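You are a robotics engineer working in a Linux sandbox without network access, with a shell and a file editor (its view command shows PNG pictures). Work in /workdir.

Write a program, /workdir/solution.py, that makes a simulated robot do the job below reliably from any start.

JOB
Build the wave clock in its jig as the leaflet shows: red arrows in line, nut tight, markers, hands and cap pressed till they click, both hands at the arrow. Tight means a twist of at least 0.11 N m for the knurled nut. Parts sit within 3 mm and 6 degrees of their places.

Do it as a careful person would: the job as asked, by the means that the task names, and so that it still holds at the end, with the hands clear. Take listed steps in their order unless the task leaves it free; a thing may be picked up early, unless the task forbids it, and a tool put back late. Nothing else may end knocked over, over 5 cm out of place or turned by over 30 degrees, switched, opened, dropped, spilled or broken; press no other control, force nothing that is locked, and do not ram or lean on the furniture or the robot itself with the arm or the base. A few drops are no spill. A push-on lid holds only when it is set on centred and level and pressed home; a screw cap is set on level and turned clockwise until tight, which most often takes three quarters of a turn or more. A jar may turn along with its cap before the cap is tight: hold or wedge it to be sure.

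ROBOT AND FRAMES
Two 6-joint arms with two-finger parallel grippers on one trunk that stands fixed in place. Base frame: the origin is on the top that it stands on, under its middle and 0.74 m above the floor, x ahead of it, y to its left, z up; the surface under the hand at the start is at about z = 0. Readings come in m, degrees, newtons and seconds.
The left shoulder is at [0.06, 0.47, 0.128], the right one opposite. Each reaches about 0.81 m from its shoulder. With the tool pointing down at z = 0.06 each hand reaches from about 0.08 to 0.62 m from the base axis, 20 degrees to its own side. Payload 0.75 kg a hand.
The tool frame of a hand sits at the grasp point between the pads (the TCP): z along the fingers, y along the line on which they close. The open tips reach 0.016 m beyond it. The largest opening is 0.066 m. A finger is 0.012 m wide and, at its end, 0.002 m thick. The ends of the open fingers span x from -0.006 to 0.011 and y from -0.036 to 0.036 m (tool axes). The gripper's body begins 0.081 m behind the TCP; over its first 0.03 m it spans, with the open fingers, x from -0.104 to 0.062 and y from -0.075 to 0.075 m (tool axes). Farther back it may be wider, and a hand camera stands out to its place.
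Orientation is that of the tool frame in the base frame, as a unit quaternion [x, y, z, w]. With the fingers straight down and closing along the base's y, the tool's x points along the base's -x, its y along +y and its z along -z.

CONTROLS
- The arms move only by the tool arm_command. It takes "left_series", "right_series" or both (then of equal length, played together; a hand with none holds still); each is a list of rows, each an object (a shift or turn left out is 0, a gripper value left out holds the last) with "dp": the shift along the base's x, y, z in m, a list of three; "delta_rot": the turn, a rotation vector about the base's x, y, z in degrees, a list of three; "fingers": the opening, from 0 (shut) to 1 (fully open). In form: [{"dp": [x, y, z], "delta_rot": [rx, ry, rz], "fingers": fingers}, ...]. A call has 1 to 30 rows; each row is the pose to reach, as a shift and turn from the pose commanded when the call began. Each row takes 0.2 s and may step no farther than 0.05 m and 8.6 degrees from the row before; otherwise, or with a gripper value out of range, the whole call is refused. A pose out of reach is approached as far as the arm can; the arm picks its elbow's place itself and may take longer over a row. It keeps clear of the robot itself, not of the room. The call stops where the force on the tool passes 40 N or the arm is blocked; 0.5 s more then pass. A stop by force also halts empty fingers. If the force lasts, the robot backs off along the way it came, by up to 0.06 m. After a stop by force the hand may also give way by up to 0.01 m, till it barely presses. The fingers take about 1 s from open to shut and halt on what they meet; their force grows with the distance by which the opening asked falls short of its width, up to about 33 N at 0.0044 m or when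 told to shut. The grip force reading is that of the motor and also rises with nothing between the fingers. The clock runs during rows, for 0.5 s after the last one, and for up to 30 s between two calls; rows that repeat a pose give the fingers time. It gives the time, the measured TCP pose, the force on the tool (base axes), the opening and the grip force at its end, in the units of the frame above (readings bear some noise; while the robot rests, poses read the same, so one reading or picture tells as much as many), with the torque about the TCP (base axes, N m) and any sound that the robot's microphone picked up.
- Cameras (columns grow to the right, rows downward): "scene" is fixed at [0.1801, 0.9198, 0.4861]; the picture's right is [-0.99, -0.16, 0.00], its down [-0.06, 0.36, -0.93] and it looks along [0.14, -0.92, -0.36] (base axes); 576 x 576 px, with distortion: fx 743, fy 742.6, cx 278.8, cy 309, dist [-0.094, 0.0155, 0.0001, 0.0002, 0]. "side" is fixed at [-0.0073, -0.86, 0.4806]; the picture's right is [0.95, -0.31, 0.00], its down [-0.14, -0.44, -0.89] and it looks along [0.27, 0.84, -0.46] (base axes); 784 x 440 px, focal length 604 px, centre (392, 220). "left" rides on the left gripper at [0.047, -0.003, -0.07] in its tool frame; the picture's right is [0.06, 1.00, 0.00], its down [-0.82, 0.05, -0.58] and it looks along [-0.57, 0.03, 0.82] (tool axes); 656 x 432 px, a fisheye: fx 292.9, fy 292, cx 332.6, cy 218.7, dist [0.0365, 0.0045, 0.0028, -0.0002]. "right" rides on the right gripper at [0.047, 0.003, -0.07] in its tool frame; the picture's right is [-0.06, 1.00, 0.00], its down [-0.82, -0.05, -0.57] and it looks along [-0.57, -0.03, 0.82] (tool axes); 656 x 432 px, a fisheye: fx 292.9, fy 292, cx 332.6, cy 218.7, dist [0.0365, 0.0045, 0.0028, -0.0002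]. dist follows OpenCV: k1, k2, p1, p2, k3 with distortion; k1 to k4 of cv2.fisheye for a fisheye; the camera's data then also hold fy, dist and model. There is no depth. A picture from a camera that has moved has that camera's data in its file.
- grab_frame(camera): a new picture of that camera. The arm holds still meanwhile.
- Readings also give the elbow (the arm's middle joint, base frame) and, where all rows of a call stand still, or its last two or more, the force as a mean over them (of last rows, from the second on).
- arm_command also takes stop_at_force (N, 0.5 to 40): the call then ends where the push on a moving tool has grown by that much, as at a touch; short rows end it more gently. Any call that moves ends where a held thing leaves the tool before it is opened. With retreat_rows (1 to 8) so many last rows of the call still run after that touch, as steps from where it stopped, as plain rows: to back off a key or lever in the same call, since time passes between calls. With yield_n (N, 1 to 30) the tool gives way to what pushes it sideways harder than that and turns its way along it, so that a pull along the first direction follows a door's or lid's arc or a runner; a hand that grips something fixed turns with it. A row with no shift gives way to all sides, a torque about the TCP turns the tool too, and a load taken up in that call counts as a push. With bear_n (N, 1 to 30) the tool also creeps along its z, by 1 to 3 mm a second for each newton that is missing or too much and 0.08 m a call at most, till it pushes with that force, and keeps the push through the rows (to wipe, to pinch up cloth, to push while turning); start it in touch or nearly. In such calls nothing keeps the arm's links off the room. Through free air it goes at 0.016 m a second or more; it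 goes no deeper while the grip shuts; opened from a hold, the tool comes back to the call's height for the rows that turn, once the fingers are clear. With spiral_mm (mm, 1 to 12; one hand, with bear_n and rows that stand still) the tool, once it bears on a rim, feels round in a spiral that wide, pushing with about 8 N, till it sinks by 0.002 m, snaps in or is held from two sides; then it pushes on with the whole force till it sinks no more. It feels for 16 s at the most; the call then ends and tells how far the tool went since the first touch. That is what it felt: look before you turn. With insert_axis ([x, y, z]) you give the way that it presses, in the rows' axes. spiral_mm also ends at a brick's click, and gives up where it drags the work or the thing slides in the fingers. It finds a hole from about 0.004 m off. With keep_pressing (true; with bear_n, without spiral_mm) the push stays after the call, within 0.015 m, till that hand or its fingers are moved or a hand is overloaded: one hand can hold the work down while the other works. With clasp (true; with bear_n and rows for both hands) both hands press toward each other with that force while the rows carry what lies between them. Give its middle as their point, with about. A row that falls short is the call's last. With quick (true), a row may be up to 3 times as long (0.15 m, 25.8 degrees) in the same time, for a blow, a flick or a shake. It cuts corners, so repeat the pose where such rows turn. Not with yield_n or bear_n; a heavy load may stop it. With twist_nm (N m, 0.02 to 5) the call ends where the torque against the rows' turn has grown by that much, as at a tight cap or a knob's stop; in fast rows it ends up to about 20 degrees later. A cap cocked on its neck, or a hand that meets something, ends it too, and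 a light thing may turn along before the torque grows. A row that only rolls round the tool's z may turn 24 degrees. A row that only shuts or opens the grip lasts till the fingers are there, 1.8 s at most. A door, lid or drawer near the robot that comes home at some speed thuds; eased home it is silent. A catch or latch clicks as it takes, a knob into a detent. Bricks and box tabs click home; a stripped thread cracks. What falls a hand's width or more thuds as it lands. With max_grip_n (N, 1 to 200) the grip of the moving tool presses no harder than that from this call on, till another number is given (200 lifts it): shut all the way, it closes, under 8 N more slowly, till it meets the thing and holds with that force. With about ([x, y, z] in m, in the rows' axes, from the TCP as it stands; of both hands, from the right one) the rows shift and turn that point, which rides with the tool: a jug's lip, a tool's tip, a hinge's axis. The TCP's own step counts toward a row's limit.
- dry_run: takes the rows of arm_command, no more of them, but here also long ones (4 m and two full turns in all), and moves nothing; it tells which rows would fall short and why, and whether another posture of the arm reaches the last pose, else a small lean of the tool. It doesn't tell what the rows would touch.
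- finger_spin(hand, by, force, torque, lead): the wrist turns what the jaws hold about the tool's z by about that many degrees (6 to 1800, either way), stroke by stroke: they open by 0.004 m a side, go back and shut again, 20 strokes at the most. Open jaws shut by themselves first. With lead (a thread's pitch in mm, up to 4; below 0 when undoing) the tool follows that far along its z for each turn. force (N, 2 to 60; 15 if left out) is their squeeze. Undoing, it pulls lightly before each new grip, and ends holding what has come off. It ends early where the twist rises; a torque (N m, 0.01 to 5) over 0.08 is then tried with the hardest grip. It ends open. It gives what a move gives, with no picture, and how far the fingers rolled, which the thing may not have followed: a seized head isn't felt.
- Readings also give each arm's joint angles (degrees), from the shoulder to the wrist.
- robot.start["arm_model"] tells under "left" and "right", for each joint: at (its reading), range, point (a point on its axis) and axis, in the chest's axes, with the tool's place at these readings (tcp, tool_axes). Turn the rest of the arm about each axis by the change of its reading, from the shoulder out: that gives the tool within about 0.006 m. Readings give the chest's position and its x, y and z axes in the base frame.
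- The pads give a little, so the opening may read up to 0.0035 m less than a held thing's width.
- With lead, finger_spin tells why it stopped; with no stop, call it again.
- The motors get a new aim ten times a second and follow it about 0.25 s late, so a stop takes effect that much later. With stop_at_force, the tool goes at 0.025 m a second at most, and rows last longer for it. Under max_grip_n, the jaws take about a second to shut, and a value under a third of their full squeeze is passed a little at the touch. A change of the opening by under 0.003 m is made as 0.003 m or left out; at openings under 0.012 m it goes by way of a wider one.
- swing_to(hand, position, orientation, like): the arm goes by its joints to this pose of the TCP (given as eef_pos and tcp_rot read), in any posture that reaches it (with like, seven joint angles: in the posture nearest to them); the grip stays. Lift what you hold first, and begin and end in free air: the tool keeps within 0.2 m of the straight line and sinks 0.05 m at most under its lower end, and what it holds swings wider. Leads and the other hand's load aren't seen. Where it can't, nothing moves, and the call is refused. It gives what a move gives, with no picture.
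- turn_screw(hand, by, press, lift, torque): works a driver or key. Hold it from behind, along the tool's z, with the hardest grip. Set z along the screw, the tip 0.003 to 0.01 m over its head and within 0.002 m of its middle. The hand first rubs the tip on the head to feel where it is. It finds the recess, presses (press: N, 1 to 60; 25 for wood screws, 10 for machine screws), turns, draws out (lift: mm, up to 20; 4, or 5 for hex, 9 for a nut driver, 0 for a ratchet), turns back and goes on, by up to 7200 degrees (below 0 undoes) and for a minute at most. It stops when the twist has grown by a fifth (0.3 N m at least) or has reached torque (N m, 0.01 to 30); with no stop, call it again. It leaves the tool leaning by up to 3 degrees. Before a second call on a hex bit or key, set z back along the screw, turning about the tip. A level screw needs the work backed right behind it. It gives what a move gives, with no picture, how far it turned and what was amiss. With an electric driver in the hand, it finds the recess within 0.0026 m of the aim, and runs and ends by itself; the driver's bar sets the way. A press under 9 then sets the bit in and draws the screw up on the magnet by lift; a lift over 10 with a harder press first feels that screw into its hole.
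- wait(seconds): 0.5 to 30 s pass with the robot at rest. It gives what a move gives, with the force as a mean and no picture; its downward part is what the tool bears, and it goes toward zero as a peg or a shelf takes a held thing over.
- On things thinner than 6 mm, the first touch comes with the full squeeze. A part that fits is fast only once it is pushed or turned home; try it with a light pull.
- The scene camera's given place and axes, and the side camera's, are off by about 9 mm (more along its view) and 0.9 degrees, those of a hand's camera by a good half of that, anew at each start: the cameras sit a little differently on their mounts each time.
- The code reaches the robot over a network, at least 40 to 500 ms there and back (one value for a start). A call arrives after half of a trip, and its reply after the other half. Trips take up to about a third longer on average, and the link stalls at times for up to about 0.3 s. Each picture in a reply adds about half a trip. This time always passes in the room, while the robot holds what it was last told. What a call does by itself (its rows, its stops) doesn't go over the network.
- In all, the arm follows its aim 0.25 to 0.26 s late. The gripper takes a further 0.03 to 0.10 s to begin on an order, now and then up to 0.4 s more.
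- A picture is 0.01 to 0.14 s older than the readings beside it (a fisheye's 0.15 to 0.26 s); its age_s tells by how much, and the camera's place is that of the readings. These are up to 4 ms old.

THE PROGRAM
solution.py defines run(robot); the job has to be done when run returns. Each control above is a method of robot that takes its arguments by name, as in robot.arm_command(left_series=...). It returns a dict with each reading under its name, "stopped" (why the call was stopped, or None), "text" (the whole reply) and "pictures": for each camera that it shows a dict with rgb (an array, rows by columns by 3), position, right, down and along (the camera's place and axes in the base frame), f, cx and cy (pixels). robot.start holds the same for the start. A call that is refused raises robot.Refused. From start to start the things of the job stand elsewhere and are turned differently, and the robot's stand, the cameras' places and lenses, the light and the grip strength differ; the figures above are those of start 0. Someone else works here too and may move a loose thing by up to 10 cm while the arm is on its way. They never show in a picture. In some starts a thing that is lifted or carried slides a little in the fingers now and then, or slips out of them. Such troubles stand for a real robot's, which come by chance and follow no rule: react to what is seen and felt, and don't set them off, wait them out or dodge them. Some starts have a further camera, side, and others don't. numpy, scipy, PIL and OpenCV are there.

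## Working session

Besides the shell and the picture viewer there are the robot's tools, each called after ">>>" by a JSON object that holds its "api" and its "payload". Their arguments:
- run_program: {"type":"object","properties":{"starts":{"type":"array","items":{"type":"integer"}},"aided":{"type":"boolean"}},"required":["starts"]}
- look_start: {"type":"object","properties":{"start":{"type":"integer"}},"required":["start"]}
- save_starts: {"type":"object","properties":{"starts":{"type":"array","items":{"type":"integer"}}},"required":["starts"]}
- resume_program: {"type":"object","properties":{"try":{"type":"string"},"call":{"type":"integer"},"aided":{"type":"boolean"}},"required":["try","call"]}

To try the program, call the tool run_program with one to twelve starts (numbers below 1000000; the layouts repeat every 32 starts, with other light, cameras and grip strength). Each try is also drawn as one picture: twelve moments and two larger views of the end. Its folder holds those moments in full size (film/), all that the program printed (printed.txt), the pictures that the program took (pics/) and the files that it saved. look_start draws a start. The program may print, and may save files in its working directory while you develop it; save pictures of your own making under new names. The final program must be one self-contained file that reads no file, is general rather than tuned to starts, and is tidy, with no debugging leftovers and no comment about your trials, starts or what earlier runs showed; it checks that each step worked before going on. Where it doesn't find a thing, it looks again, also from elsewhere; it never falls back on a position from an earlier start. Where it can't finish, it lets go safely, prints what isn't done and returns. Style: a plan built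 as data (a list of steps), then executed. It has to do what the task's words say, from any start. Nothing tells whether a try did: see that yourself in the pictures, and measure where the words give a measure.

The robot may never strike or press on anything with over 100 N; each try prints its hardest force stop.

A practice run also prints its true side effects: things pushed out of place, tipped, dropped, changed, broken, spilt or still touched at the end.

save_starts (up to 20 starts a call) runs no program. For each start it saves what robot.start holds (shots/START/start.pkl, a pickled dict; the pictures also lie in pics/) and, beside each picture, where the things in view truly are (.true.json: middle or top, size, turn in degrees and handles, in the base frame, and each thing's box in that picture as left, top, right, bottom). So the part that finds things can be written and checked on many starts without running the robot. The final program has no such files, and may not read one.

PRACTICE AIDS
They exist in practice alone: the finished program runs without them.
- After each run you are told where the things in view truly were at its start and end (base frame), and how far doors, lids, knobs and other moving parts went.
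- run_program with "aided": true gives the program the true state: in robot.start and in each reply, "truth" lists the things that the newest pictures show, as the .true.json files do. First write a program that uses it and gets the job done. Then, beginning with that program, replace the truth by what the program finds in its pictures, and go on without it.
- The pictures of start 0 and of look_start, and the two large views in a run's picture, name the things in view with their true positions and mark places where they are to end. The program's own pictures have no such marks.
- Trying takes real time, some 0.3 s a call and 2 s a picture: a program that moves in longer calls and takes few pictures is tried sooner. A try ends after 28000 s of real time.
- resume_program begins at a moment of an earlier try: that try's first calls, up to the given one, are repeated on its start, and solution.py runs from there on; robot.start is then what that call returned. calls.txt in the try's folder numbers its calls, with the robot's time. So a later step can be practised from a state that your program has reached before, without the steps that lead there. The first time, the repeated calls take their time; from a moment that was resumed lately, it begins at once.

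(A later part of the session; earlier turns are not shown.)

```bash
cd /workdir; cat src/a_geometry.py src/b_camera.py
```

```text
"""Builds the wave clock in its jig.

The hand cameras first calibrate both arms on the jig, the trays and the dial. The leaflet's steps
are then drawn up as a list and carried out one by one, each checked by sight before the next.
Lengths are in metres and angles in degrees unless a name or a comment says otherwise.
"""
import itertools
from dataclasses import dataclass, field

import cv2
import numpy as np
from scipy import ndimage
from scipy.spatial.transform import Rotation

# ---------------------------------------------------------------- geometry

MM = 0.001
X, Y, Z = np.eye(3)
DOWN = np.diag([-1.0, 1.0, -1.0])


def turn(vector):
    """Rotation matrix of a rotation vector."""
    return cv2.Rodrigues(np.radians(np.asarray(vector, float)))[0]


def turn_of(matrix):
    """Rotation vector of a rotation matrix."""
    return Rotation.from_matrix(matrix).as_rotvec(degrees=True)


def norm(v):
    return np.linalg.norm(v, axis=-1)


def unit(v):
    v = np.asarray(v, float)
    return v / (norm(v)[..., None] + 1e-12)


def wrap(angle, period=360.0):
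    return (angle + period / 2) % period - period / 2


def bearing(v):
    return float(np.degrees(np.arctan2(v[1], v[0])))


def heading(angle):
    a = np.radians(angle)
    return np.stack([np.cos(a), np.sin(a), np.zeros_like(a)], -1)


def angle_between(a, b):
    return float(np.degrees(np.arccos(np.clip(unit(a) @ unit(b), -1, 1))))


def attitude(yaw, pitch=0.0, roll=0.0):
    """Tool axes: fingers down, swung forward by pitch towards the bearing yaw, rolled about themselves."""
    return turn(Z * yaw) @ turn(-Y * pitch) @ DOWN @ turn(Z * roll)


class Pose:
    """A rigid placement: origin p and axes R."""

    def __init__(self, p=(0, 0, 0), R=np.eye(3)):
        self.p, self.R = np.array(p, float), np.array(R, float)

    def __matmul__(self, other):
        return Pose(self.p + self.R @ other.p, self.R @ other.R)

    def __call__(self, points):
        return np.asarray(points, float) @ self.R.T + self.p

    def inverse(self):
        return Pose(-self.R.T @ self.p, self.R.T)

    def shifted(self, by):
        return Pose(self.p + by, self.R)

    def turned(self, vector, about=None):
        about, R = self.p if about is None else about, turn(vector)
        return Pose(about + R @ (self.p - about), R @ self.R)

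    def towards(self, other, part):
        return Pose(self.p + (other.p - self.p) * part, turn(turn_of(other.R @ self.R.T) * part) @ self.R)

    @property
    def yaw(self):
        return bearing(self.R[:, 0])

    @property
    def tilt(self):
        return angle_between(self.R[:, 2], Z)


def level(p, yaw=0.0):
    return Pose(p, turn(Z * yaw))


# ---------------------------------------------------------------- the arms' linkage

SIDES = ('left', 'right')
SENSE = {'left': -1.0, 'right': 1.0}
SHOULDER = {'left': np.array([0.06, 0.47, 0.128]), 'right': np.array([0.06, -0.47, 0.128])}
LINKS = np.array([[0, 0, 0], [0.06, 0, 0.3], [0, 0, 0.3], [0, 0, 0], [0, 0, 0], [0, 0, 0.2]])


def forward(side, q, base=None):
    """The tool's pose at joint angles q, with a point on each joint's axis and that axis."""
    base = base or Pose(SHOULDER[side])
    p, R, points, axes = base.p, base.R, [], []
    for axis, angle, link in zip((Z * SENSE[side], Y, Y, Z * SENSE[side], Y, Z * SENSE[side]), q, LINKS):
        points.append(p)
        axes.append(R @ axis)
        R = R @ turn(axis * angle)
        p = p + R @ link
    return Pose(p, R), np.array(points), np.array(axes)


def inverse(side, tool, base=None, wrist_down=True):
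    """Joint angles for a tool pose (elbow up, wrist bent down or up), or None beyond the arm's length."""
    tool = (base or Pose(SHOULDER[side])).inverse() @ tool
    wrist = tool.p - LINKS[5, 2] * tool.R[:, 2]
    upper, fore, crook = norm(LINKS[1]), norm(LINKS[2]), np.arctan2(LINKS[1, 0], LINKS[1, 2])
    cosine = (wrist @ wrist - upper ** 2 - fore ** 2) / (2 * upper * fore)
    if abs(cosine) >= 1:
        return None
    bend = np.arccos(cosine)
    lean = np.arctan2(norm(wrist[:2]), wrist[2]) - np.arctan2(fore * np.sin(bend), upper + fore * cosine)
    q = np.degrees([np.arctan2(wrist[1], wrist[0]), lean - crook, bend + crook])
    M = (turn(Z * q[0]) @ turn(Y * (q[1] + q[2]))).T @ tool.R
    hand = np.degrees([np.arctan2(M[1, 2], M[0, 2]), np.arccos(np.clip(M[2, 2], -1, 1)), np.arctan2(M[2, 1], -M[2, 0])])
    if not wrist_down:
        hand = wrap(hand * [1, -1, 1] + [180, 0, 180])
    return np.r_[q, hand] * [SENSE[side], 1, 1, SENSE[side], 1, SENSE[side]]


def slides(directions):
    """Twists (motion of the origin, turn in radians) per millimetre along these directions."""
    return np.c_[directions * MM, np.zeros_like(directions)]


def hinges(points, axes):
    """Twists per degree about these axes."""
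    return np.radians(np.c_[np.cross(points, axes), axes])


# ---------------------------------------------------------------- pictures

LINEAR = ((np.arange(256) / 255.0) ** 2.2).astype(np.float32)


def camera_mount(side):
    """Where a hand camera is meant to sit in its tool's frame."""
    s = -SENSE[side]
    axes = np.array([[0.0603 * s, 0.9982, 0], [-0.8164, 0.0494 * s, -0.5755], [-0.5744, 0.0346 * s, 0.8179]])
    return Pose([0.0474, -0.0029 * s, -0.0703], Rotation.from_matrix(axes.T).as_matrix())


MOUNT = {side: camera_mount(side) for side in SIDES}


class Camera:
    """A fisheye camera at a pose."""

    def __init__(self, pose, focal, centre, dist):
        self.pose, self.p, self.focal, self.centre, self.dist = pose, pose.p, focal, centre, dist

    def at(self, pose):
        return Camera(pose, self.focal, self.centre, self.dist)

    def stretch(self, theta):
        t, k = theta * theta, self.dist
        return 1 + t * (k[0] + t * (k[1] + t * (k[2] + t * k[3])))

    def project(self, points):
        v = (points - self.p) @ self.pose.R
        r = np.hypot(v[..., 0], v[..., 1]) + 1e-12
        theta = np.minimum(np.arctan2(r, v[..., 2]), 1.7)
        return v[..., :2] * (theta * self.stretch(theta) / r)[..., None] * self.focal + self.centre

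    def rays(self, pixels):
        v = (np.asarray(pixels, float) - self.centre) / self.focal
        theta = bent = norm(v) + 1e-12
        for _ in range(6):
            theta = bent / self.stretch(theta)
        return np.concatenate([v * (np.sin(theta) / bent)[..., None], np.cos(theta)[..., None]], -1) @ self.pose.R.T

    def on_level(self, pixels, z):
        rays = self.rays(pixels)
        return self.p + rays * ((z - self.p[2]) / np.minimum(rays[..., 2:], -1e-3))

    def slope(self, points, normals):
        """How many pixels the points' images move along the normals, per metre along x, y and z."""
        moved = self.project(points[:, None] + 1e-5 * np.eye(3)) - self.project(points)[:, None]
        return (moved * normals[:, None]).sum(-1) / 1e-5


def sample(image, pixels):
    """Bilinear values of an image at an array of pixel positions; 0 outside it."""
    shape = pixels.shape[:-1]
    count = int(np.prod(shape))
    grid = np.zeros((count // 512 + 1, 512, 2), np.float32)
    grid.reshape(-1, 2)[:count] = pixels.reshape(-1, 2)
    values = cv2.remap(image, grid, None, cv2.INTER_LINEAR)
    return values.reshape(-1, *image.shape[2:])[:count].reshape(shape + image.shape[2:])


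@dataclass
class Outline:
    """Points on a thing's edges, each with the edge's direction and a direction out of the thing."""
    points: np.ndarray
    along: np.ndarray
    out: np.ndarray

    def __add__(self, other):
        return Outline(*(np.vstack(pair) for pair in zip(vars(self).values(), vars(other).values())))

    def __getitem__(self, keep):
        return Outline(self.points[keep], self.along[keep], self.out[keep])

    def placed(self, pose):
        return Outline(pose(self.points), self.along @ pose.R.T, self.out @ pose.R.T)

    def flipped(self):
        return Outline(self.points, self.along, -self.out)

    def facing(self, eye):
        """The cosine between each point's way out and its way to the eye."""
        return (unit(eye - self.points) * self.out).sum(1)

    def seen_by(self, camera):
        """The points' pixels and the outward normals in the picture."""
        pixels = camera.project(self.points)
        tangent = unit(camera.project(self.points + 1e-5 * self.along) - pixels)
        normal = tangent[:, ::-1] * [1, -1]
        outward = ((camera.project(self.points + 1e-5 * self.out) - pixels) * normal).sum(1)
        return pixels, normal * np.where(outward < 0, -1, 1)[:, None]


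def joined(outlines):
    return sum(outlines, Outline(*np.zeros((3, 0, 3))))


def circle(centre, radius, count):
    out = heading(np.arange(count) * 360.0 / count)
    return Outline(np.asarray(centre, float) + radius * out, np.cross(Z, out), out)


def line(a, b, out, count, margin=0.06):
    a, b = np.asarray(a, float), np.asarray(b, float)
    points = a + np.outer(np.linspace(margin, 1 - margin, count), b - a)
    return Outline(points, np.tile(unit(b - a), (count, 1)), np.tile(unit(out), (count, 1)))


def polygon(corners, z, spacing, closed=True):
    """The edges between corners that run anticlockwise on the level z."""
    corners = [np.array([x, y, z]) for x, y in corners]
    pairs = zip(corners, corners[1:] + corners[:1] * closed)
    return joined(line(a, b, np.cross(b - a, Z), max(2, int(norm(b - a) / spacing))) for a, b in pairs)


def rectangle(length, width):
    return [(length / 2, -width / 2), (length / 2, width / 2), (-length / 2, width / 2), (-length / 2, -width / 2)]


def flanks(centre, radius, low, high, eye, count):
    """The two side contours of an upright cylinder as seen from the eye."""
    centre = np.array([centre[0], centre[1], 0.0])
    spread = np.degrees(np.arccos(min(1.0, radius / (norm((eye - centre)[:2]) + 1e-9))))
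    outs = heading(bearing(eye - centre) + np.array([spread, -spread]))
    return joined(line(centre + radius * o + low * Z, centre + radius * o + high * Z, o, count, 0.2) for o in outs)


def strongest_rise(image, pixels, normals, reach):
    """Offset along each normal, within reach pixels, where the image rises (a colour image: changes) most; and by how much."""
    steps = np.arange(-np.ceil(reach) - 4, np.ceil(reach) + 4.1, 0.5)
    grid = pixels[:, None] + normals[:, None] * steps[:, None]
    aside = (normals[:, ::-1] * [1, -1])[:, None]
    profile = sum(sample(image, grid + aside * k) for k in (-1, 0, 1)) / 3
    rise = ndimage.gaussian_filter1d(profile, 1.6, axis=1, order=1) * 2
    rise = norm(rise) if image.ndim == 3 else rise
    best = np.where(np.abs(steps) <= reach, rise * (1 - 0.4 * (steps / reach) ** 2), -np.inf).argmax(1)
    rows = np.arange(len(best))
    best += np.argmax([rise[rows, best + k] for k in (-1, 0, 1)], axis=0) - 1
    a, b, c = (rise[rows, best + k] for k in (-1, 0, 1))
    offset = steps[best] + 0.25 * np.clip((a - c) / np.minimum(a - 2 * b + c, -1e-9), -1, 1)
    return offset, np.where((b >= a) & (b >= c), b, 0)


# Edges of a finger, in millimetres from its pad's plane (tool axes): across the tip, up the far side, up the back.
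FINGER_EDGES = np.array([[[8.6, 0, 15.6], [-1.4, -0.1, 15.6]], [[-1.35, -0.15, 15.6], [-10.8, 2.5, -10.4]], [[8.5, 1.95, 15.6], [13.8, 13.15, -10.4]]])
FINGER_HULL = np.array([[8.6, 0, 15.6], [-1.4, -0.1, 15.6], [8.5, 1.95, 15.6], [-1.4, 1.95, 15.6], [-10.8, 2.5, -10.4], [13.8, 13.2, -10.4],
                        [-28, 7, -58], [36, 7, -58], [24, 25, -38], [36, 30, -58], [-28, 30, -58]])


def finger_points(points, width, sign):
    return (points * MM + Y * width / 2) * [1, sign, 1]


def finger_outline(width):
    """The fingers' visible edges in the tool's frame."""
    parts = []
    for sign in (1, -1):
        for (a, b), out, count, margin in zip(finger_points(FINGER_EDGES, width, sign), (Z, -Y * sign, Y * sign), (6, 14, 12), (0.22, 0.1, 0.12)):
            parts.append(line(a, b, out, count, margin))
    return joined(parts)


class Picture:
    """A hand camera's picture with the joint angles it was taken at, and its colours sorted."""

    def __init__(self, side, data, width, cal, wrist_down=True):
        self.side, self.width, self.rgb, self.cal = side, width, data['rgb'], cal
        axes = Rotation.from_matrix(np.array([data['right'], data['down'], data['along']]).T).as_matrix()
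        self.q = inverse(side, Pose(data['position'], axes) @ MOUNT[side].inverse(), None, wrist_down)
        self.lens = Camera(MOUNT[side], np.array([data['f'], data['fy']]), np.array([data['cx'], data['cy']]) - 0.5, data['dist'])
        self.sightings, self.equations, self.layers = [], None, {}

    def layer(self, name):
        if name not in self.layers:
            self.layers[name] = getattr(self, 'make_' + name)()
        return self.layers[name]

    def make_colour(self):
        """Linear colours, scaled so that the green bench has the same colour in every light."""
        colour = LINEAR[self.rgb]
        coarse = cv2.resize(colour, None, fx=0.25, fy=0.25, interpolation=cv2.INTER_AREA).reshape(-1, 3)
        bench = coarse[(coarse[:, 0] < 0.7 * coarse[:, 1]) & (coarse[:, 2] < 0.85 * coarse[:, 1]) & (coarse[:, 1] > 0.03)]
        if len(bench) < 200:
            return colour
        cast = np.median(bench / bench[:, 1:2], axis=0)
        gain = (np.array([0.43, 1, 0.55]) / cast) ** 0.6 * 0.2 / np.percentile(bench[:, 1], 65)
        return colour * gain.astype(np.float32)

    def make_smooth(self):
        return cv2.GaussianBlur(self.layer('colour'), (0, 0), 1.0)

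    def make_light(self):
        return self.layer('colour').mean(2)

    def make_shade(self):
        return np.sqrt(self.layer('light'))

    def make_tint(self):
        """Colours in which a change of hue counts for more than a change of brightness."""
        root = np.sqrt(self.layer('colour') + 0.002)
        return root - 0.7 * root.mean(2, keepdims=True)

    def make_warmth(self):
        return self.layer('colour')[..., 0] - 0.8 * self.layer('colour')[..., 1]

    def make_hue(self):
        """Logarithms of red over green and of blue over green."""
        logs = np.log(self.layer('smooth') + 0.003)
        return np.dstack([logs[..., 0] - logs[..., 1], logs[..., 2] - logs[..., 1]])

    def make_bench(self):
        red, blue = self.layer('hue').transpose(2, 0, 1)
        return ((red < -0.3) & (blue < -0.15)).astype(np.float32)

    def make_wood(self):
        red, blue = self.layer('hue').transpose(2, 0, 1)
        return ((red > 0.05) & (blue < -0.5) & (red < 1.3)).astype(np.float32)

    def make_clear(self):
        """1 where neither the fingers nor the lens's rim hide the view."""
        clear = np.zeros(self.rgb.shape[:2], np.uint8)
        cv2.circle(clear, tuple(self.lens.centre.astype(int).tolist()), 322, 1, -1)
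        clear[:3], clear[-3:], clear[:, :3], clear[:, -3:] = 0, 0, 0, 0
        for sign in (1, -1):
            corners = finger_points(FINGER_HULL, self.width, sign)
            chords = corners[:, None, None] + (corners - corners[:, None])[:, :, None] * np.linspace(0, 1, 12)[:, None]
            cv2.polylines(clear, self.lens.at(self.cal.mount(self.side)).project(chords).reshape(-1, 12, 2).round().astype(np.int32), False, 0, 5)
        count, labels, stats, _ = cv2.connectedComponentsWithStats(clear, connectivity=4)
        return (labels == 1 + stats[1:, cv2.CC_STAT_AREA].argmax()).astype(np.float32)

    def forget(self):
        self.layers = {}
```

```bash
cd /workdir; cat src/c_calibration.py src/d_landmarks.py
```

```text
# ---------------------------------------------------------------- calibration

@dataclass
class Sighting:
    """Edge points of a landmark (in its own frame) and where a picture shows them."""
    landmark: str
    points: np.ndarray
    pixels: np.ndarray
    normals: np.ndarray
    scatter: float


class Calibration:
    """One least-squares estimate of both arms' errors and of the landmarks' places. Its unknowns are in mm and degrees."""
    SHAKE = np.array([0.12, 0.12, 0.12, 0.04, 0.04, 0.04])

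    def __init__(self):
        self.x, self.sigma, self.blocks, self.homes, self.pictures = np.zeros(0), np.zeros(0), {}, {}, []
        self.covariance = np.zeros((0, 0))
        for side in SIDES:
            self.add_block(side + ' arm', [7, 7, 2, 0.5, 0.5, 1, 0.7, 0.7, 2.5, 2.5, 2.5])
            self.add_block(side + ' mount', [3.5, 3.5, 3.5, 0.4, 0.4, 0.4])
            self.add_block(side + ' lens', [0.15, 0.4, 0.4])

    def add_block(self, name, sigma):
        self.blocks[name] = np.arange(len(sigma)) + len(self.x)
        self.x, self.sigma = np.r_[self.x, np.zeros(len(sigma))], np.r_[self.sigma, sigma]
        self.covariance = np.pad(self.covariance, (0, len(sigma))) + np.diag(np.r_[0 * self.x[:-len(sigma)], np.square(sigma)])

    def add_landmark(self, name, home, sigma):
        self.homes[name] = home
        self.add_block(name, sigma)

    def landmark(self, name):
        x = self.x[self.blocks[name]]
        return self.homes[name].turned(x[3:]).shifted(x[:3] * MM)

    def base(self, side):
        x = self.x[self.blocks[side + ' arm']]
        return Pose(SHOULDER[side] + x[:3] * MM, turn([x[3], x[4], 0]))

    def zeros(self, side):
        return self.x[self.blocks[side + ' arm']][5:]

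    def mount(self, side):
        x = self.x[self.blocks[side + ' mount']]
        return MOUNT[side].turned(x[3:]).shifted(x[:3] * MM)

    def tool(self, side, q):
        """Where the tool truly is when the joints read q."""
        return forward(side, q + self.zeros(side), self.base(side))[0]

    def joints(self, side, tool, wrist_down=True):
        """What the joints read when the tool truly has this pose."""
        q = inverse(side, tool, self.base(side), wrist_down)
        return None if q is None else q - self.zeros(side)

    def camera(self, picture):
        x, lens = self.x[self.blocks[picture.side + ' lens']], picture.lens
        pose = self.tool(picture.side, picture.q) @ self.mount(picture.side)
        return Camera(pose, lens.focal * (1 + x[0] / 100), lens.centre + x[1:], lens.dist)

    def place(self, picture, landmark):
        return self.tool(picture.side, picture.q) if landmark == 'fingers' else self.landmark(landmark)

    def linearise(self, picture, sighting):
        """Residuals in pixels, their derivatives by all unknowns, and by a shake of the hand."""
        side, camera, place = picture.side, self.camera(picture), self.place(picture, sighting.landmark)
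        tool, points, axes = forward(side, picture.q + self.zeros(side), self.base(side))
        world = place(sighting.points)
        pixels, slope = camera.project(world), camera.slope(world, sighting.normals)
        wrench = np.c_[slope, np.cross(world, slope)]
        J, shake = np.zeros((len(world), len(self.x))), np.zeros((len(world), 6))
        J[:, self.blocks[side + ' mount']] = -wrench @ np.vstack([slides(tool.R.T), hinges(camera.p, tool.R.T)]).T
        J[:, self.blocks[side + ' lens']] = np.c_[((pixels - camera.centre) * sighting.normals).sum(1) / 100, sighting.normals]
        if sighting.landmark != 'fingers':
            J[:, self.blocks[side + ' arm']] = -wrench @ np.vstack([slides(np.eye(3)), hinges(points[0], np.eye(3)[:2]), hinges(points, axes)]).T
            J[:, self.blocks[sighting.landmark]] = wrench @ np.vstack([slides(np.eye(3)), hinges(place.p, np.eye(3))]).T
            shake = wrench @ np.vstack([slides(np.eye(3)), hinges(camera.p, np.eye(3))]).T * self.SHAKE
        return ((pixels - sighting.pixels) * sighting.normals).sum(1), J, shake

    def spread(self, picture, landmark, outline):
        """The present uncertainty, in pixels, of where a picture shows a landmark's edges."""
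        pixels, normals = outline.placed(self.place(picture, landmark)).seen_by(self.camera(picture))
        J = self.linearise(picture, Sighting(landmark, outline.points, pixels, normals, 1))[1]
        return float(np.sqrt(np.percentile(((J @ self.covariance) * J).sum(1), 90)))

    def set_up(self, picture):
        """A picture's share of the normal equations, with outliers weighed down and the shake eliminated."""
        parts = [np.column_stack(self.linearise(picture, s)) / s.scatter for s in picture.sightings if len(s.points)]
        if not parts:
            picture.equations = None
            return
        rows = np.vstack(parts)
        rows /= np.sqrt(1 + (rows[:, :1] / 1.5) ** 2)
        used = np.flatnonzero(np.abs(rows[:, 1:-6]).max(0))
        main, shake = np.c_[rows[:, 0], rows[:, 1 + used]], rows[:, -6:]
        mixed = shake.T @ main
        normal = main.T @ main - mixed.T @ np.linalg.solve(shake.T @ shake + np.eye(6), mixed)
        picture.equations = used, normal[1:, 1:], normal[1:, 1:] @ self.x[used] - normal[1:, 0]

    def solve(self, pictures, rounds=2):
        for _ in range(rounds):
            for picture in pictures:
                self.set_up(picture)
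            A, b = np.diag(self.sigma ** -2.0), np.zeros(len(self.x))
            for used, share, pull in (p.equations for p in self.pictures if p.equations):
                A[np.ix_(used, used)] += share
                b[used] += pull
            self.covariance = np.linalg.inv(A)
            self.x = self.covariance @ b

    def absorb(self, picture, landmarks, reach=None):
        """Finds the landmarks' edges in a picture, searching ever more narrowly, and takes them into the estimate."""
        if picture not in self.pictures:
            self.pictures.append(picture)
        if reach is None:
            shown = [(name, shown_outline(self, picture, name)) for name in landmarks]
            reach = max([3 * self.spread(picture, name, outline) for name, outline in shown if len(outline.points) > 8], default=0)
        reach = float(np.clip(reach, 4, 40))
        while True:
            picture.sightings = [s for s in picture.sightings if s.landmark not in landmarks]
            picture.sightings += [s for name in landmarks for s in sight_landmark(self, picture, name, max(reach, 2))]
            self.solve([picture])
            if reach < 2:
                return
            reach *= 0.6

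    def agreement(self, picture, landmark):
        """How many of a landmark's edge points a picture shows where the estimate puts them."""
        return sum(int((np.abs(self.linearise(picture, s)[0]) < 0.8).sum()) for s in picture.sightings if s.landmark == landmark and len(s.points))


# ---------------------------------------------------------------- the jig, the trays and the dial

G = dict(jr=0.1147, jz=0.006, tl=0.1497, tw=0.0247, pin=0.0283, pout=0.0353, pz=0.0355, postr=0.1, postrad=0.006, postz=0.049, posta=-15,
         rl=0.1596, rw=0.1196, rz=0.012, yl=0.2494, yw=0.0994, yz=0.008)
DIAL_RADIUS, DIAL_THICKNESS, HOLE_RING, STAND_HEIGHT = 0.110, 0.006, 0.09625, 0.040


def dial_hole(hour):
    """An hour's hole in the dial's frame, whose origin is the middle of the face and whose x is the arrow."""
    return HOLE_RING * heading(-30.0 * hour)


def hole_radius(hour):
    return 0.00325 if hour % 3 else 0.00425


def edge_sets(kind, eye, width):
    """A landmark's edges as seen from the eye (both in its own frame), each with the sort of step it shows."""
    if kind == 'fingers':
        return [(finger_outline(width), 'dark')]
    if kind in ('disc', 'dial'):
        rim = circle([0, 0, 0], DIAL_RADIUS, 120)
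        holes = joined(circle(dial_hole(hour), hole_radius(hour), 12) for hour in range(12)) + circle([0, 0, 0], 0.00433, 12)
        return [(rim[rim.facing(eye) < 0], 'rim')] + [(holes, 'hole')] * (kind == 'dial')
    if kind == 'jig':
        disc = circle([0, 0, G['jz']], G['jr'], 120)
        tab = polygon([(G['jr'], -G['tw']), (G['tl'], -G['tw']), (G['tl'], G['tw']), (G['jr'], G['tw'])], G['jz'], 0.006, False)
        top, thickness = disc[disc.points[:, 0] < G['jr'] * 0.965] + tab, G['jz']
        w, v = G['pout'], G['pin']
        walls = (polygon([(w, 0.014), (w, w), (-w, w), (-w, -w), (w, -w), (w, -0.014)], G['pz'], 0.006, False)
                 + polygon([(v, 0.014), (v, v), (-v, v), (-v, -v), (v, -v), (v, -0.014)], G['pz'], 0.006, False).flipped())
        extra = [(walls[walls.facing(eye) < 0], 'wall')]
    else:
        length, breadth, thickness = (G['rl'], G['rw'], G['rz']) if kind == 'rack' else (G['yl'], G['yw'], G['yz'])
        top, extra = polygon(rectangle(length, breadth), thickness, 0.006), []
    side_seen = top.facing(eye) * thickness / norm(top.points - eye)
    return [(top[side_seen <= 0.001], 'board'), (top[side_seen > 0.001], 'crease')] + extra


def shown_sets(cal, picture, landmark):
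    place, camera = cal.place(picture, landmark), cal.camera(picture)
    for outline, sort in edge_sets(landmark.split()[0], place.inverse()(camera.p), picture.width):
        pixels = camera.project(place(outline.points))
        near = norm(place(outline.points) - camera.p) < 0.55
        yield (outline if landmark == 'fingers' else outline[(sample(picture.layer('clear'), pixels) > 0.99) & near]), sort


def shown_outline(cal, picture, landmark):
    return joined(outline for outline, _ in shown_sets(cal, picture, landmark))


def sight_landmark(cal, picture, landmark, reach):
    """Looks for a landmark's edges within reach pixels of where they are expected."""
    place, camera, found = cal.place(picture, landmark), cal.camera(picture), []
    light, bench, wood, clear = (picture.layer(name) for name in ('light', 'bench', 'wood', 'clear'))
    coarse = reach > 5
    for outline, sort in shown_sets(cal, picture, landmark):
        if len(outline.points) == 0 or (coarse and sort in ('hole', 'wall')):
            continue
        pixels, normals = outline.placed(place).seen_by(camera)
        if sort in ('board', 'crease'):
            image, least = (bench - wood, 0.1) if coarse else (-picture.layer('warmth'), 0.01)
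        elif sort == 'rim':
            image, least = (bench, 0.1) if coarse else (-light, 0.015)
        else:
            image, least = (np.sqrt(light), 0.02) if coarse else (light, 0.008)
        offset, rise = strongest_rise(image, pixels, normals, reach)
        pixels = pixels + normals * offset[:, None]
        inner, outer = pixels - 3.5 * normals, pixels + 3.5 * normals
        good = rise > least
        if sort == 'dark':
            good &= sample(light, inner) < 0.3 * sample(light, outer)
        else:
            good &= np.minimum(sample(clear, inner), sample(clear, outer)) > 0.99
        if sort == 'board' or (sort == 'crease' and coarse):
            good &= np.minimum(sample(wood, inner), sample(bench, outer)) > 0.5
        elif sort == 'crease':
            good &= np.minimum(sample(wood, inner), sample(wood, pixels + 3 * normals)) > 0.5
        elif sort == 'rim' and coarse:
            good &= sample(wood, inner) < 0.5
        elif sort == 'hole':
            good &= sample(light, pixels - 2 * normals) < 0.6 * sample(light, outer)
        found.append(Sighting(landmark, outline.points[good], pixels[good], normals[good], max(0.4, reach / 5)))
        found[-1].sort = sort
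    return found


def top_view(cal, pictures, image_of, z, step=0.004):
    """The mean of a layer over pictures, laid out on the level z; with the places of its cells."""
    cells = np.stack(np.meshgrid(np.arange(-0.1, 0.7, step), np.arange(-0.6, 0.6, step), [z], indexing='ij'), -1)[:, :, 0]
    total, count = np.zeros(cells.shape[:2], np.float32), np.zeros(cells.shape[:2], np.float32)
    for picture in pictures:
        camera = cal.camera(picture)
        pixels = camera.project(cells)
        clear = sample(picture.layer('clear'), pixels) * (unit(camera.p - cells)[..., 2] > 0.55)
        total += clear * sample(image_of(picture), pixels)
        count += clear
    return total / np.maximum(count, 1), cells


def spot_landmark(cal, pictures, kind, region):
    """The rough pose at which a landmark's shape best fits the pictures, within (x0, x1, y0, y1); and how well."""
    step = 0.004
    grid = np.stack(np.meshgrid(*[np.arange(-45, 46) * step] * 2, [0], indexing='ij'), -1)[:, :, 0]
    if kind == 'dial':
        view, cells = top_view(cal, pictures, lambda p: (1 - p.layer('wood')) * (p.layer('light') > 0.04) - 2 * p.layer('bench'), STAND_HEIGHT)
    else:
        view, cells = top_view(cal, pictures, lambda p: p.layer('wood') - p.layer('bench'), 0.01)
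    allowed = (cells[..., 0] > region[0]) & (cells[..., 0] < region[1]) & (cells[..., 1] > region[2]) & (cells[..., 1] < region[3])
    best = (-1, None)
    for yaw in {'dial': [0], 'jig': range(-40, 41, 5)}.get(kind, range(-130, -49, 4)):
        x, y, _ = level([0, 0, 0], yaw).inverse()(grid).transpose(2, 0, 1)
        if kind in ('rack', 'tray'):
            length, breadth = (G['rl'], G['rw']) if kind == 'rack' else (G['yl'], G['yw'])
            outside = np.maximum(np.abs(x) - length / 2, np.abs(y) - breadth / 2)
        else:
            outside = np.hypot(x, y) - DIAL_RADIUS
            if kind == 'jig':
                outside = np.minimum(outside - 0.005, np.maximum(np.abs(x - 0.1) - G['tl'] + 0.1, np.abs(y) - G['tw']))
        inner, ring = outside < 0, (outside > 0) & (outside < 0.016)
        score = cv2.filter2D(view, -1, (inner / inner.sum() - 0.7 * ring / ring.sum()).astype(np.float32), borderType=cv2.BORDER_CONSTANT)
        at = np.unravel_index(np.where(allowed, score, -9).argmax(), score.shape)
        if score[at] / 1.7 > best[0]:
            best = score[at] / 1.7, level(cells[at] * [1, 1, 0] + Z * (kind == 'dial') * (STAND_HEIGHT + DIAL_THICKNESS), yaw)
    return best[1], best[0]


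def spot_arrow(cal, pictures, pose, radius):
    """The bearing, from a pose's origin, of the red arrow that lies about radius away on the pose's level."""
    angles, radii = np.arange(0, 360, 1.0), radius + np.linspace(-0.012, 0.012, 13)
    cells = pose.p + heading(angles)[:, None] * radii[:, None]
    votes = np.zeros(len(angles))
    for picture in pictures:
        red, blue = sample(picture.layer('hue'), cal.camera(picture).project(cells)).transpose(2, 0, 1)
        votes += ((red > 1.5) & (red - blue > 1.5)).sum(1)
    votes = ndimage.gaussian_filter1d(votes, 3, mode='wrap')
    return wrap(angles[votes.argmax()]) if votes.max() > 1 else None
```

```bash
cd /workdir; cat src/e_arm.py src/f_parts.py
```

```text
# ---------------------------------------------------------------- moving an arm

FULL_OPENING = 0.066
STIFFNESS = np.array([43, 265, 227, 78, 74, 10.4])
JOINT_RANGE = np.array([[-170, 170], [-95, 68], [20, 172], [-165, 165], [-100, 121], [-168, 168]])


class Setback(Exception):
    """A step did not work out; it may be tried again."""


def in_range(q):
    return q is not None and bool(np.all((q > JOINT_RANGE[:, 0]) & (q < JOINT_RANGE[:, 1]))) and abs(q[4]) > 10


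def joint_lag(side, q):
    """How far the joints trail their command: by weight, and by friction in either direction."""
    tool, points, axes = forward(side, q)
    weights = ((1, 0.35 * points[1] + 0.65 * points[2], 7.8), (2, (points[2] + points[3]) / 2, 7.8), (5, tool([0, 0, -0.12]), 7.4))
    load = sum((np.cross(at - points, -Z * weight) * axes).sum(1) * (np.arange(6) <= last) for last, at, weight in weights)
    return -load * [0, 0.146, 0.146, 0.8, 0.3, 0], np.array([0.1, 0.3, 0.19, 0.15, 0.22, 0.2]) + np.abs(load) * [0, 0.053, 0.05, 0.1, 0, 0]


def eased(count):
    """Fractions of a way that takes about count steps, slow at both ends."""
    speeds = np.ones(1) if count <= 1 else np.r_[0.45, np.ones(int(np.ceil(count - 1))), 0.5, 0.2]
    return np.cumsum(speeds) / speeds.sum()


class Arm:
    """One arm. Its poses are true ones: the calibration and the joints' lag are allowed for."""

    def __init__(self, robot, side, cal):
        self.robot, self.side, self.cal = robot, side, cal
        self.read(robot.start)
        self.command = forward(side, self.q)[0].shifted(Z * 0.0053).turned(Y * -0.87)
        self.doubt = 1.0

    def read(self, reply):
        self.reply = reply
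        self.width, self.force = reply[self.side + '_grip_width'], np.array(reply[self.side + '_contact_force'])
        told = Pose(reply[self.side + '_eef_pos'], Rotation.from_quat(reply[self.side + '_tcp_rot']).as_matrix())
        q = np.delete(np.array(reply[self.side + '_joint angles'], float), 2)
        tool, points, axes = forward(self.side, q)
        J = np.vstack([np.eye(6) / 0.04, np.radians(np.cross(axes, tool.p - points)).T / 0.00008, axes.T / 0.04])
        self.q = q + np.linalg.lstsq(J, np.r_[np.zeros(6), (told.p - tool.p) / 0.00008, turn_of(told.R @ tool.R.T) / 0.04], rcond=None)[0]

    @property
    def pose(self):
        return self.cal.tool(self.side, self.q)

    def joints(self, pose):
        return self.cal.joints(self.side, pose, self.q[4] > 0)

    def reaches(self, pose):
        return in_range(self.joints(pose))

    def way(self, start, goal, step=0.036):
        """Poses along the straight line; the wrist turns as its joints allow. None if some are out of reach."""
        first, last = self.joints(start), self.joints(goal)
        if first is None or not in_range(last):
            return None
        swing = np.abs(last - first)[3:].max()
        poses = [start.towards(goal, part) for part in eased(max(norm(goal.p - start.p) / step, norm(turn_of(goal.R @ start.R.T)) / 6.5))]
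        if swing > 60 or not all(map(self.reaches, poses[2:])):
            parts = eased(max(norm(goal.p - start.p) / step, swing / 6.5))
            poses = [Pose(start.p + part * (goal.p - start.p), self.cal.tool(self.side, first + part * (last - first)).R) for part in parts]
        return poses if all(map(self.reaches, poses[2:])) else None

    def send(self, commands, opening=None, **options):
        rows = [{'dp': (c.p - self.command.p).tolist(), 'delta_rot': turn_of(c.R @ self.command.R.T).tolist()} for c in commands]
        if opening is not None:
            rows = [dict(row, fingers=float(np.clip(opening / FULL_OPENING, 0, 1))) for row in rows]
        self.command = commands[-1]
        return self.note(self.robot.arm_command(**{self.side + '_series': rows}, **options), 'bear_n' in options)

    def note(self, reply, adrift=False):
        """Takes in a reply. After a call that steered itself, the commanded pose is guessed and then learnt anew."""
        self.read(reply)
        self.cut_short = bool(reply['stopped']) or 'out of reach' in reply['text']
        if adrift or self.cut_short:
            self.command, self.doubt = forward(self.side, self.q + joint_lag(self.side, self.q)[0])[0], 1.0
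        return reply

    def commands_for(self, poses):
        """The commands that take the tool through these poses, and the one that then holds it still."""
        commands, before, way = [], self.q, np.zeros(6)
        for pose in poses:
            q = self.joints(pose)
            if q is None:
                raise Setback(f'the {self.side} arm cannot reach {pose.p.round(3)}')
            moving = np.abs(q - before) > [0.025, 0.04, 0.04, 0.08, 0.08, 0.15]
            way, before = np.where(moving, np.sign(q - before), way), np.where(moving, q, before)
            sag, friction = joint_lag(self.side, q)
            goal, last = forward(self.side, q + sag + way * friction)[0], (commands or [self.command])[-1]
            pieces = int(max(norm(goal.p - last.p) / 0.049, norm(turn_of(goal.R @ last.R.T)) / 8.4)) + 1
            commands += [last.towards(goal, (k + 1) / pieces) for k in range(pieces)]
        return commands, forward(self.side, q + sag + 0.3 * way * friction)[0]

    def follow(self, poses, opening=None, rest=1, free=True, **options):
        """Moves through the poses. A move through free air also corrects the idea of the commanded pose."""
        commands, holding = self.commands_for(poses)
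        commands += commands[-1:] * 2 + [holding] * rest
        for k in range(0, len(commands), 30):
            self.send(commands[k:k + 30], opening, **options)
            if self.cut_short:
                return False
        if free:
            miss = forward(self.side, self.q)[0], forward(self.side, self.joints(poses[-1]))[0]
            self.command = self.command.shifted(self.doubt * (miss[0].p - miss[1].p)).turned(self.doubt * turn_of(miss[0].R @ miss[1].R.T))
            self.doubt = max(0.25, self.doubt * 0.6)
        return True

    def go(self, *goals, step=0.036, **options):
        ways = [self.way(a, b, step) for a, b in zip((self.pose,) + goals, goals)]
        if None in ways:
            raise Setback(f'the {self.side} arm has no way to {goals[-1].p.round(3)}')
        if not self.follow(sum(ways, []), **options):
            raise Setback(f'the {self.side} arm was stopped: {self.reply["stopped"] or "out of reach"}')

    def settle(self, goal, within=0.0006, height=0.0012, tries=6):
        """Corrects until the tool is within a level distance, and a height, of the goal."""
        for _ in range(tries):
            miss = self.pose.p - goal.p
            if norm(miss[:2]) < within and abs(miss[2]) < height:
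                return True
            self.go(goal)
        return False

    def push(self, goal, forces, way=-Z, opening=None):
        """Leans on what the tool touches with one force after the other, such that it does not slide off the goal."""
        q = self.joints(goal)
        tool, points, axes = forward(self.side, q)
        give = np.degrees((np.cross(tool([0, 0, 0.015]) - points, way) * axes).sum(1) / STIFFNESS)
        self.send([forward(self.side, q + joint_lag(self.side, q)[0] + give * force)[0] for force in forces], opening)

    def fingers(self, opening, rows=3, **options):
        self.send([self.command] * rows, opening, **options)

    def look(self):
        return Picture(self.side, self.robot.grab_frame(camera=self.side)['pictures'][self.side], self.width, self.cal, self.q[4] > 0)

    def view_of(self, target, distance, pitch=0.0, roll=0.0, yaw=0.0, off=18.0):
        """The tool pose from which the camera sees a target at a distance, off degrees from the fingers' direction."""
        R = attitude(bearing(target - SHOULDER[self.side]) + yaw, pitch, roll)
        return Pose(target - distance * R @ turn(-Y * off) @ Z - R @ MOUNT[self.side].p, R)


# ---------------------------------------------------------------- the parts' shapes

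def prism(corners, low, high):
    return np.array([[x, y, z] for z in (low, high) for x, y in corners], float) * MM


def drum(diameter, low, high):
    return prism(heading(np.arange(0, 360, 12.0))[:, :2] * diameter / 2, low, high)


@dataclass
class Kind:
    """A sort of part. Its frame has the origin in the middle of the face it rests on when fitted, and z up its axis."""
    name: str
    tone: str
    width: float
    height: float
    solids: list
    peg: float = 0.0


def round_part(name, tone, width, height, *more, peg=0.0, bevel=0.0):
    body = np.vstack([drum(width, bevel, height - bevel), drum(width - 2 * bevel, 0, height)]) if bevel else drum(width, 0, height)
    return Kind(name, tone, width * MM, height * MM, [body, *more], peg * MM)


def blade(length, widest, half_width):
    return prism([(0, -2.8), (widest, -half_width), (length, 0), (widest, half_width), (0, 2.8)], 0.5, 1.5)


BODY = [(x + 2.5 * np.cos(a), y + 2.5 * np.sin(a)) for k, (x, y) in enumerate(rectangle(51, 51)) for a in np.radians(90 * k - 90 + np.arange(0, 91, 30))]
MOVEMENT = Kind('clock movement', 'black', 0.056, 0.016, [prism(BODY, 0.5, 15.5), prism([(28, -9), (50, -9), (50, 9), (28, 9)], 1, 2),
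                                                          drum(8, 16, 32), drum(5, 32, 41.5), drum(3, 41.5, 49.5), drum(1.6, 49.5, 54.5)])
RUBBER = round_part('rubber washer', 'black', 24, 3)
BRASS = round_part('brass washer', 'gold', 20, 2)
NUT = round_part('knurled nut', 'steel', 19.5, 6)
LARGE = round_part('large marker', 'gold', 17, 10, drum(7.6, -5, 0), peg=5, bevel=0.6)
SMALL = round_part('small marker', 'black', 13, 10, drum(5.8, -5, 0), peg=5, bevel=0.6)
HOUR = round_part('hour hand', 'black', 14, 8, blade(55, 35, 7))
MINUTE = round_part('minute hand', 'black', 14, 8, blade(85, 55, 4.6))
CAP = round_part('red cap', 'red', 12, 8)


def silhouette(solids, pose, camera, spacing=2.0):
    """Points (in the part's frame) along the outline of its convex solids, their pixels, outward normals and solids."""
    hulls, found = [], []
    for number, solid in enumerate(solids):
        pixels = camera.project(pose(solid))
        order = cv2.convexHull(pixels.astype(np.float32), returnPoints=False)[:, 0]
        ring = np.r_[order, order[0]]
        sides = np.diff(pixels[ring], axis=0)
        normals = unit(sides[:, ::-1] * [1, -1])
        normals *= np.sign((normals * (pixels[order] - pixels.mean(0))).sum())
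        hulls.append((normals, (normals * pixels[order]).sum(1)))
        way = np.r_[0, np.cumsum(norm(sides))]
        at = (np.arange(int(np.clip(way[-1] / spacing, 8, 160))) + 0.5)
        at *= way[-1] / len(at)
        points = np.column_stack([np.interp(at, way, solid[ring, k]) for k in range(3)])
        found.append((points, normals[np.searchsorted(way, at) - 1], np.full(len(at), number)))
    points, normals, owner = map(np.concatenate, zip(*found))
    pixels, keep = camera.project(pose(points)), np.ones(len(points), bool)
    for number, (outward, limit) in enumerate(hulls):
        keep &= (owner == number) | (((pixels + 1.5 * normals) @ outward.T - limit).max(1) > 0.5)
    return points[keep], pixels[keep], normals[keep], owner[keep]


@dataclass
class Fit:
    """A part's pose as pictures show it: its uncertainty (mm, degrees), and how much of the visible outline agrees."""
    pose: Pose
    sigma: np.ndarray
    support: float
    count: int


def part_edges(kind, pose, picture, camera, reach):
    points, pixels, normals, owner = silhouette(kind.solids, pose, camera)
    shown = sample(picture.layer('clear'), pixels + 2 * normals) > 0.99
    points, pixels, normals, owner = points[shown], pixels[shown], normals[shown], owner[shown]
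    dark = (kind.tone == 'black') & ((kind is not MOVEMENT) | (owner == 0))
    offset, good = np.zeros(len(points)), np.zeros(len(points), bool)
    if dark.any():
        offset[dark], rise = strongest_rise(picture.layer('shade' if reach > 2.5 else 'light'), pixels[dark], normals[dark], reach)
        good[dark] = rise > (0.012 if reach > 2.5 else 0.003)
    if not dark.all():
        offset[~dark], rise = strongest_rise(picture.layer('tint'), pixels[~dark], normals[~dark], reach)
        good[~dark] = rise > 0.008
    return points[good], (pixels + normals * offset[:, None])[good], normals[good], len(points)


def fit_part(kind, start, sigma, views, reach=0.004):
    """Fits a part's outline to (picture, camera) views. sigma: how far (mm, degrees) it may be from the start pose."""
    x, sigma = np.zeros(6), np.asarray(sigma, float)
    for narrowing in (1, 0.7, 0.45, 0.25, 0, 0):
        pose, edges = start.turned(x[3:]).shifted(x[:3] * MM), []
        for picture, camera in views:
            pixels = max(1.8, min(25, narrowing * reach * camera.focal[0] / norm(camera.p - pose.p)))
            edges.append((camera, max(0.5, pixels / 3), *part_edges(kind, pose, picture, camera, pixels)))
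        for _ in range(3):
            pose, A, b, agree = start.turned(x[3:]).shifted(x[:3] * MM), np.diag(sigma ** -2.0), -x / sigma ** 2, 0
            for camera, scatter, points, pixels, normals, _ in edges:
                world = pose(points)
                slope = camera.slope(world, normals)
                J = np.c_[slope * MM, np.radians(np.cross(world - pose.p, slope))]
                miss = ((camera.project(world) - pixels) * normals).sum(1)
                weight = 0.3 / (scatter ** 2 + miss ** 2)
                A, b, agree = A + J.T @ (J * weight[:, None]), b - J.T @ (weight * miss), agree + (np.abs(miss) < 0.9).sum()
            x = x + np.linalg.solve(A, b)
    shown = sum(edge[-1] for edge in edges)
    return Fit(start.turned(x[3:]).shifted(x[:3] * MM), np.sqrt(np.diag(np.linalg.inv(A))), agree / max(shown, 1), int(agree))
```

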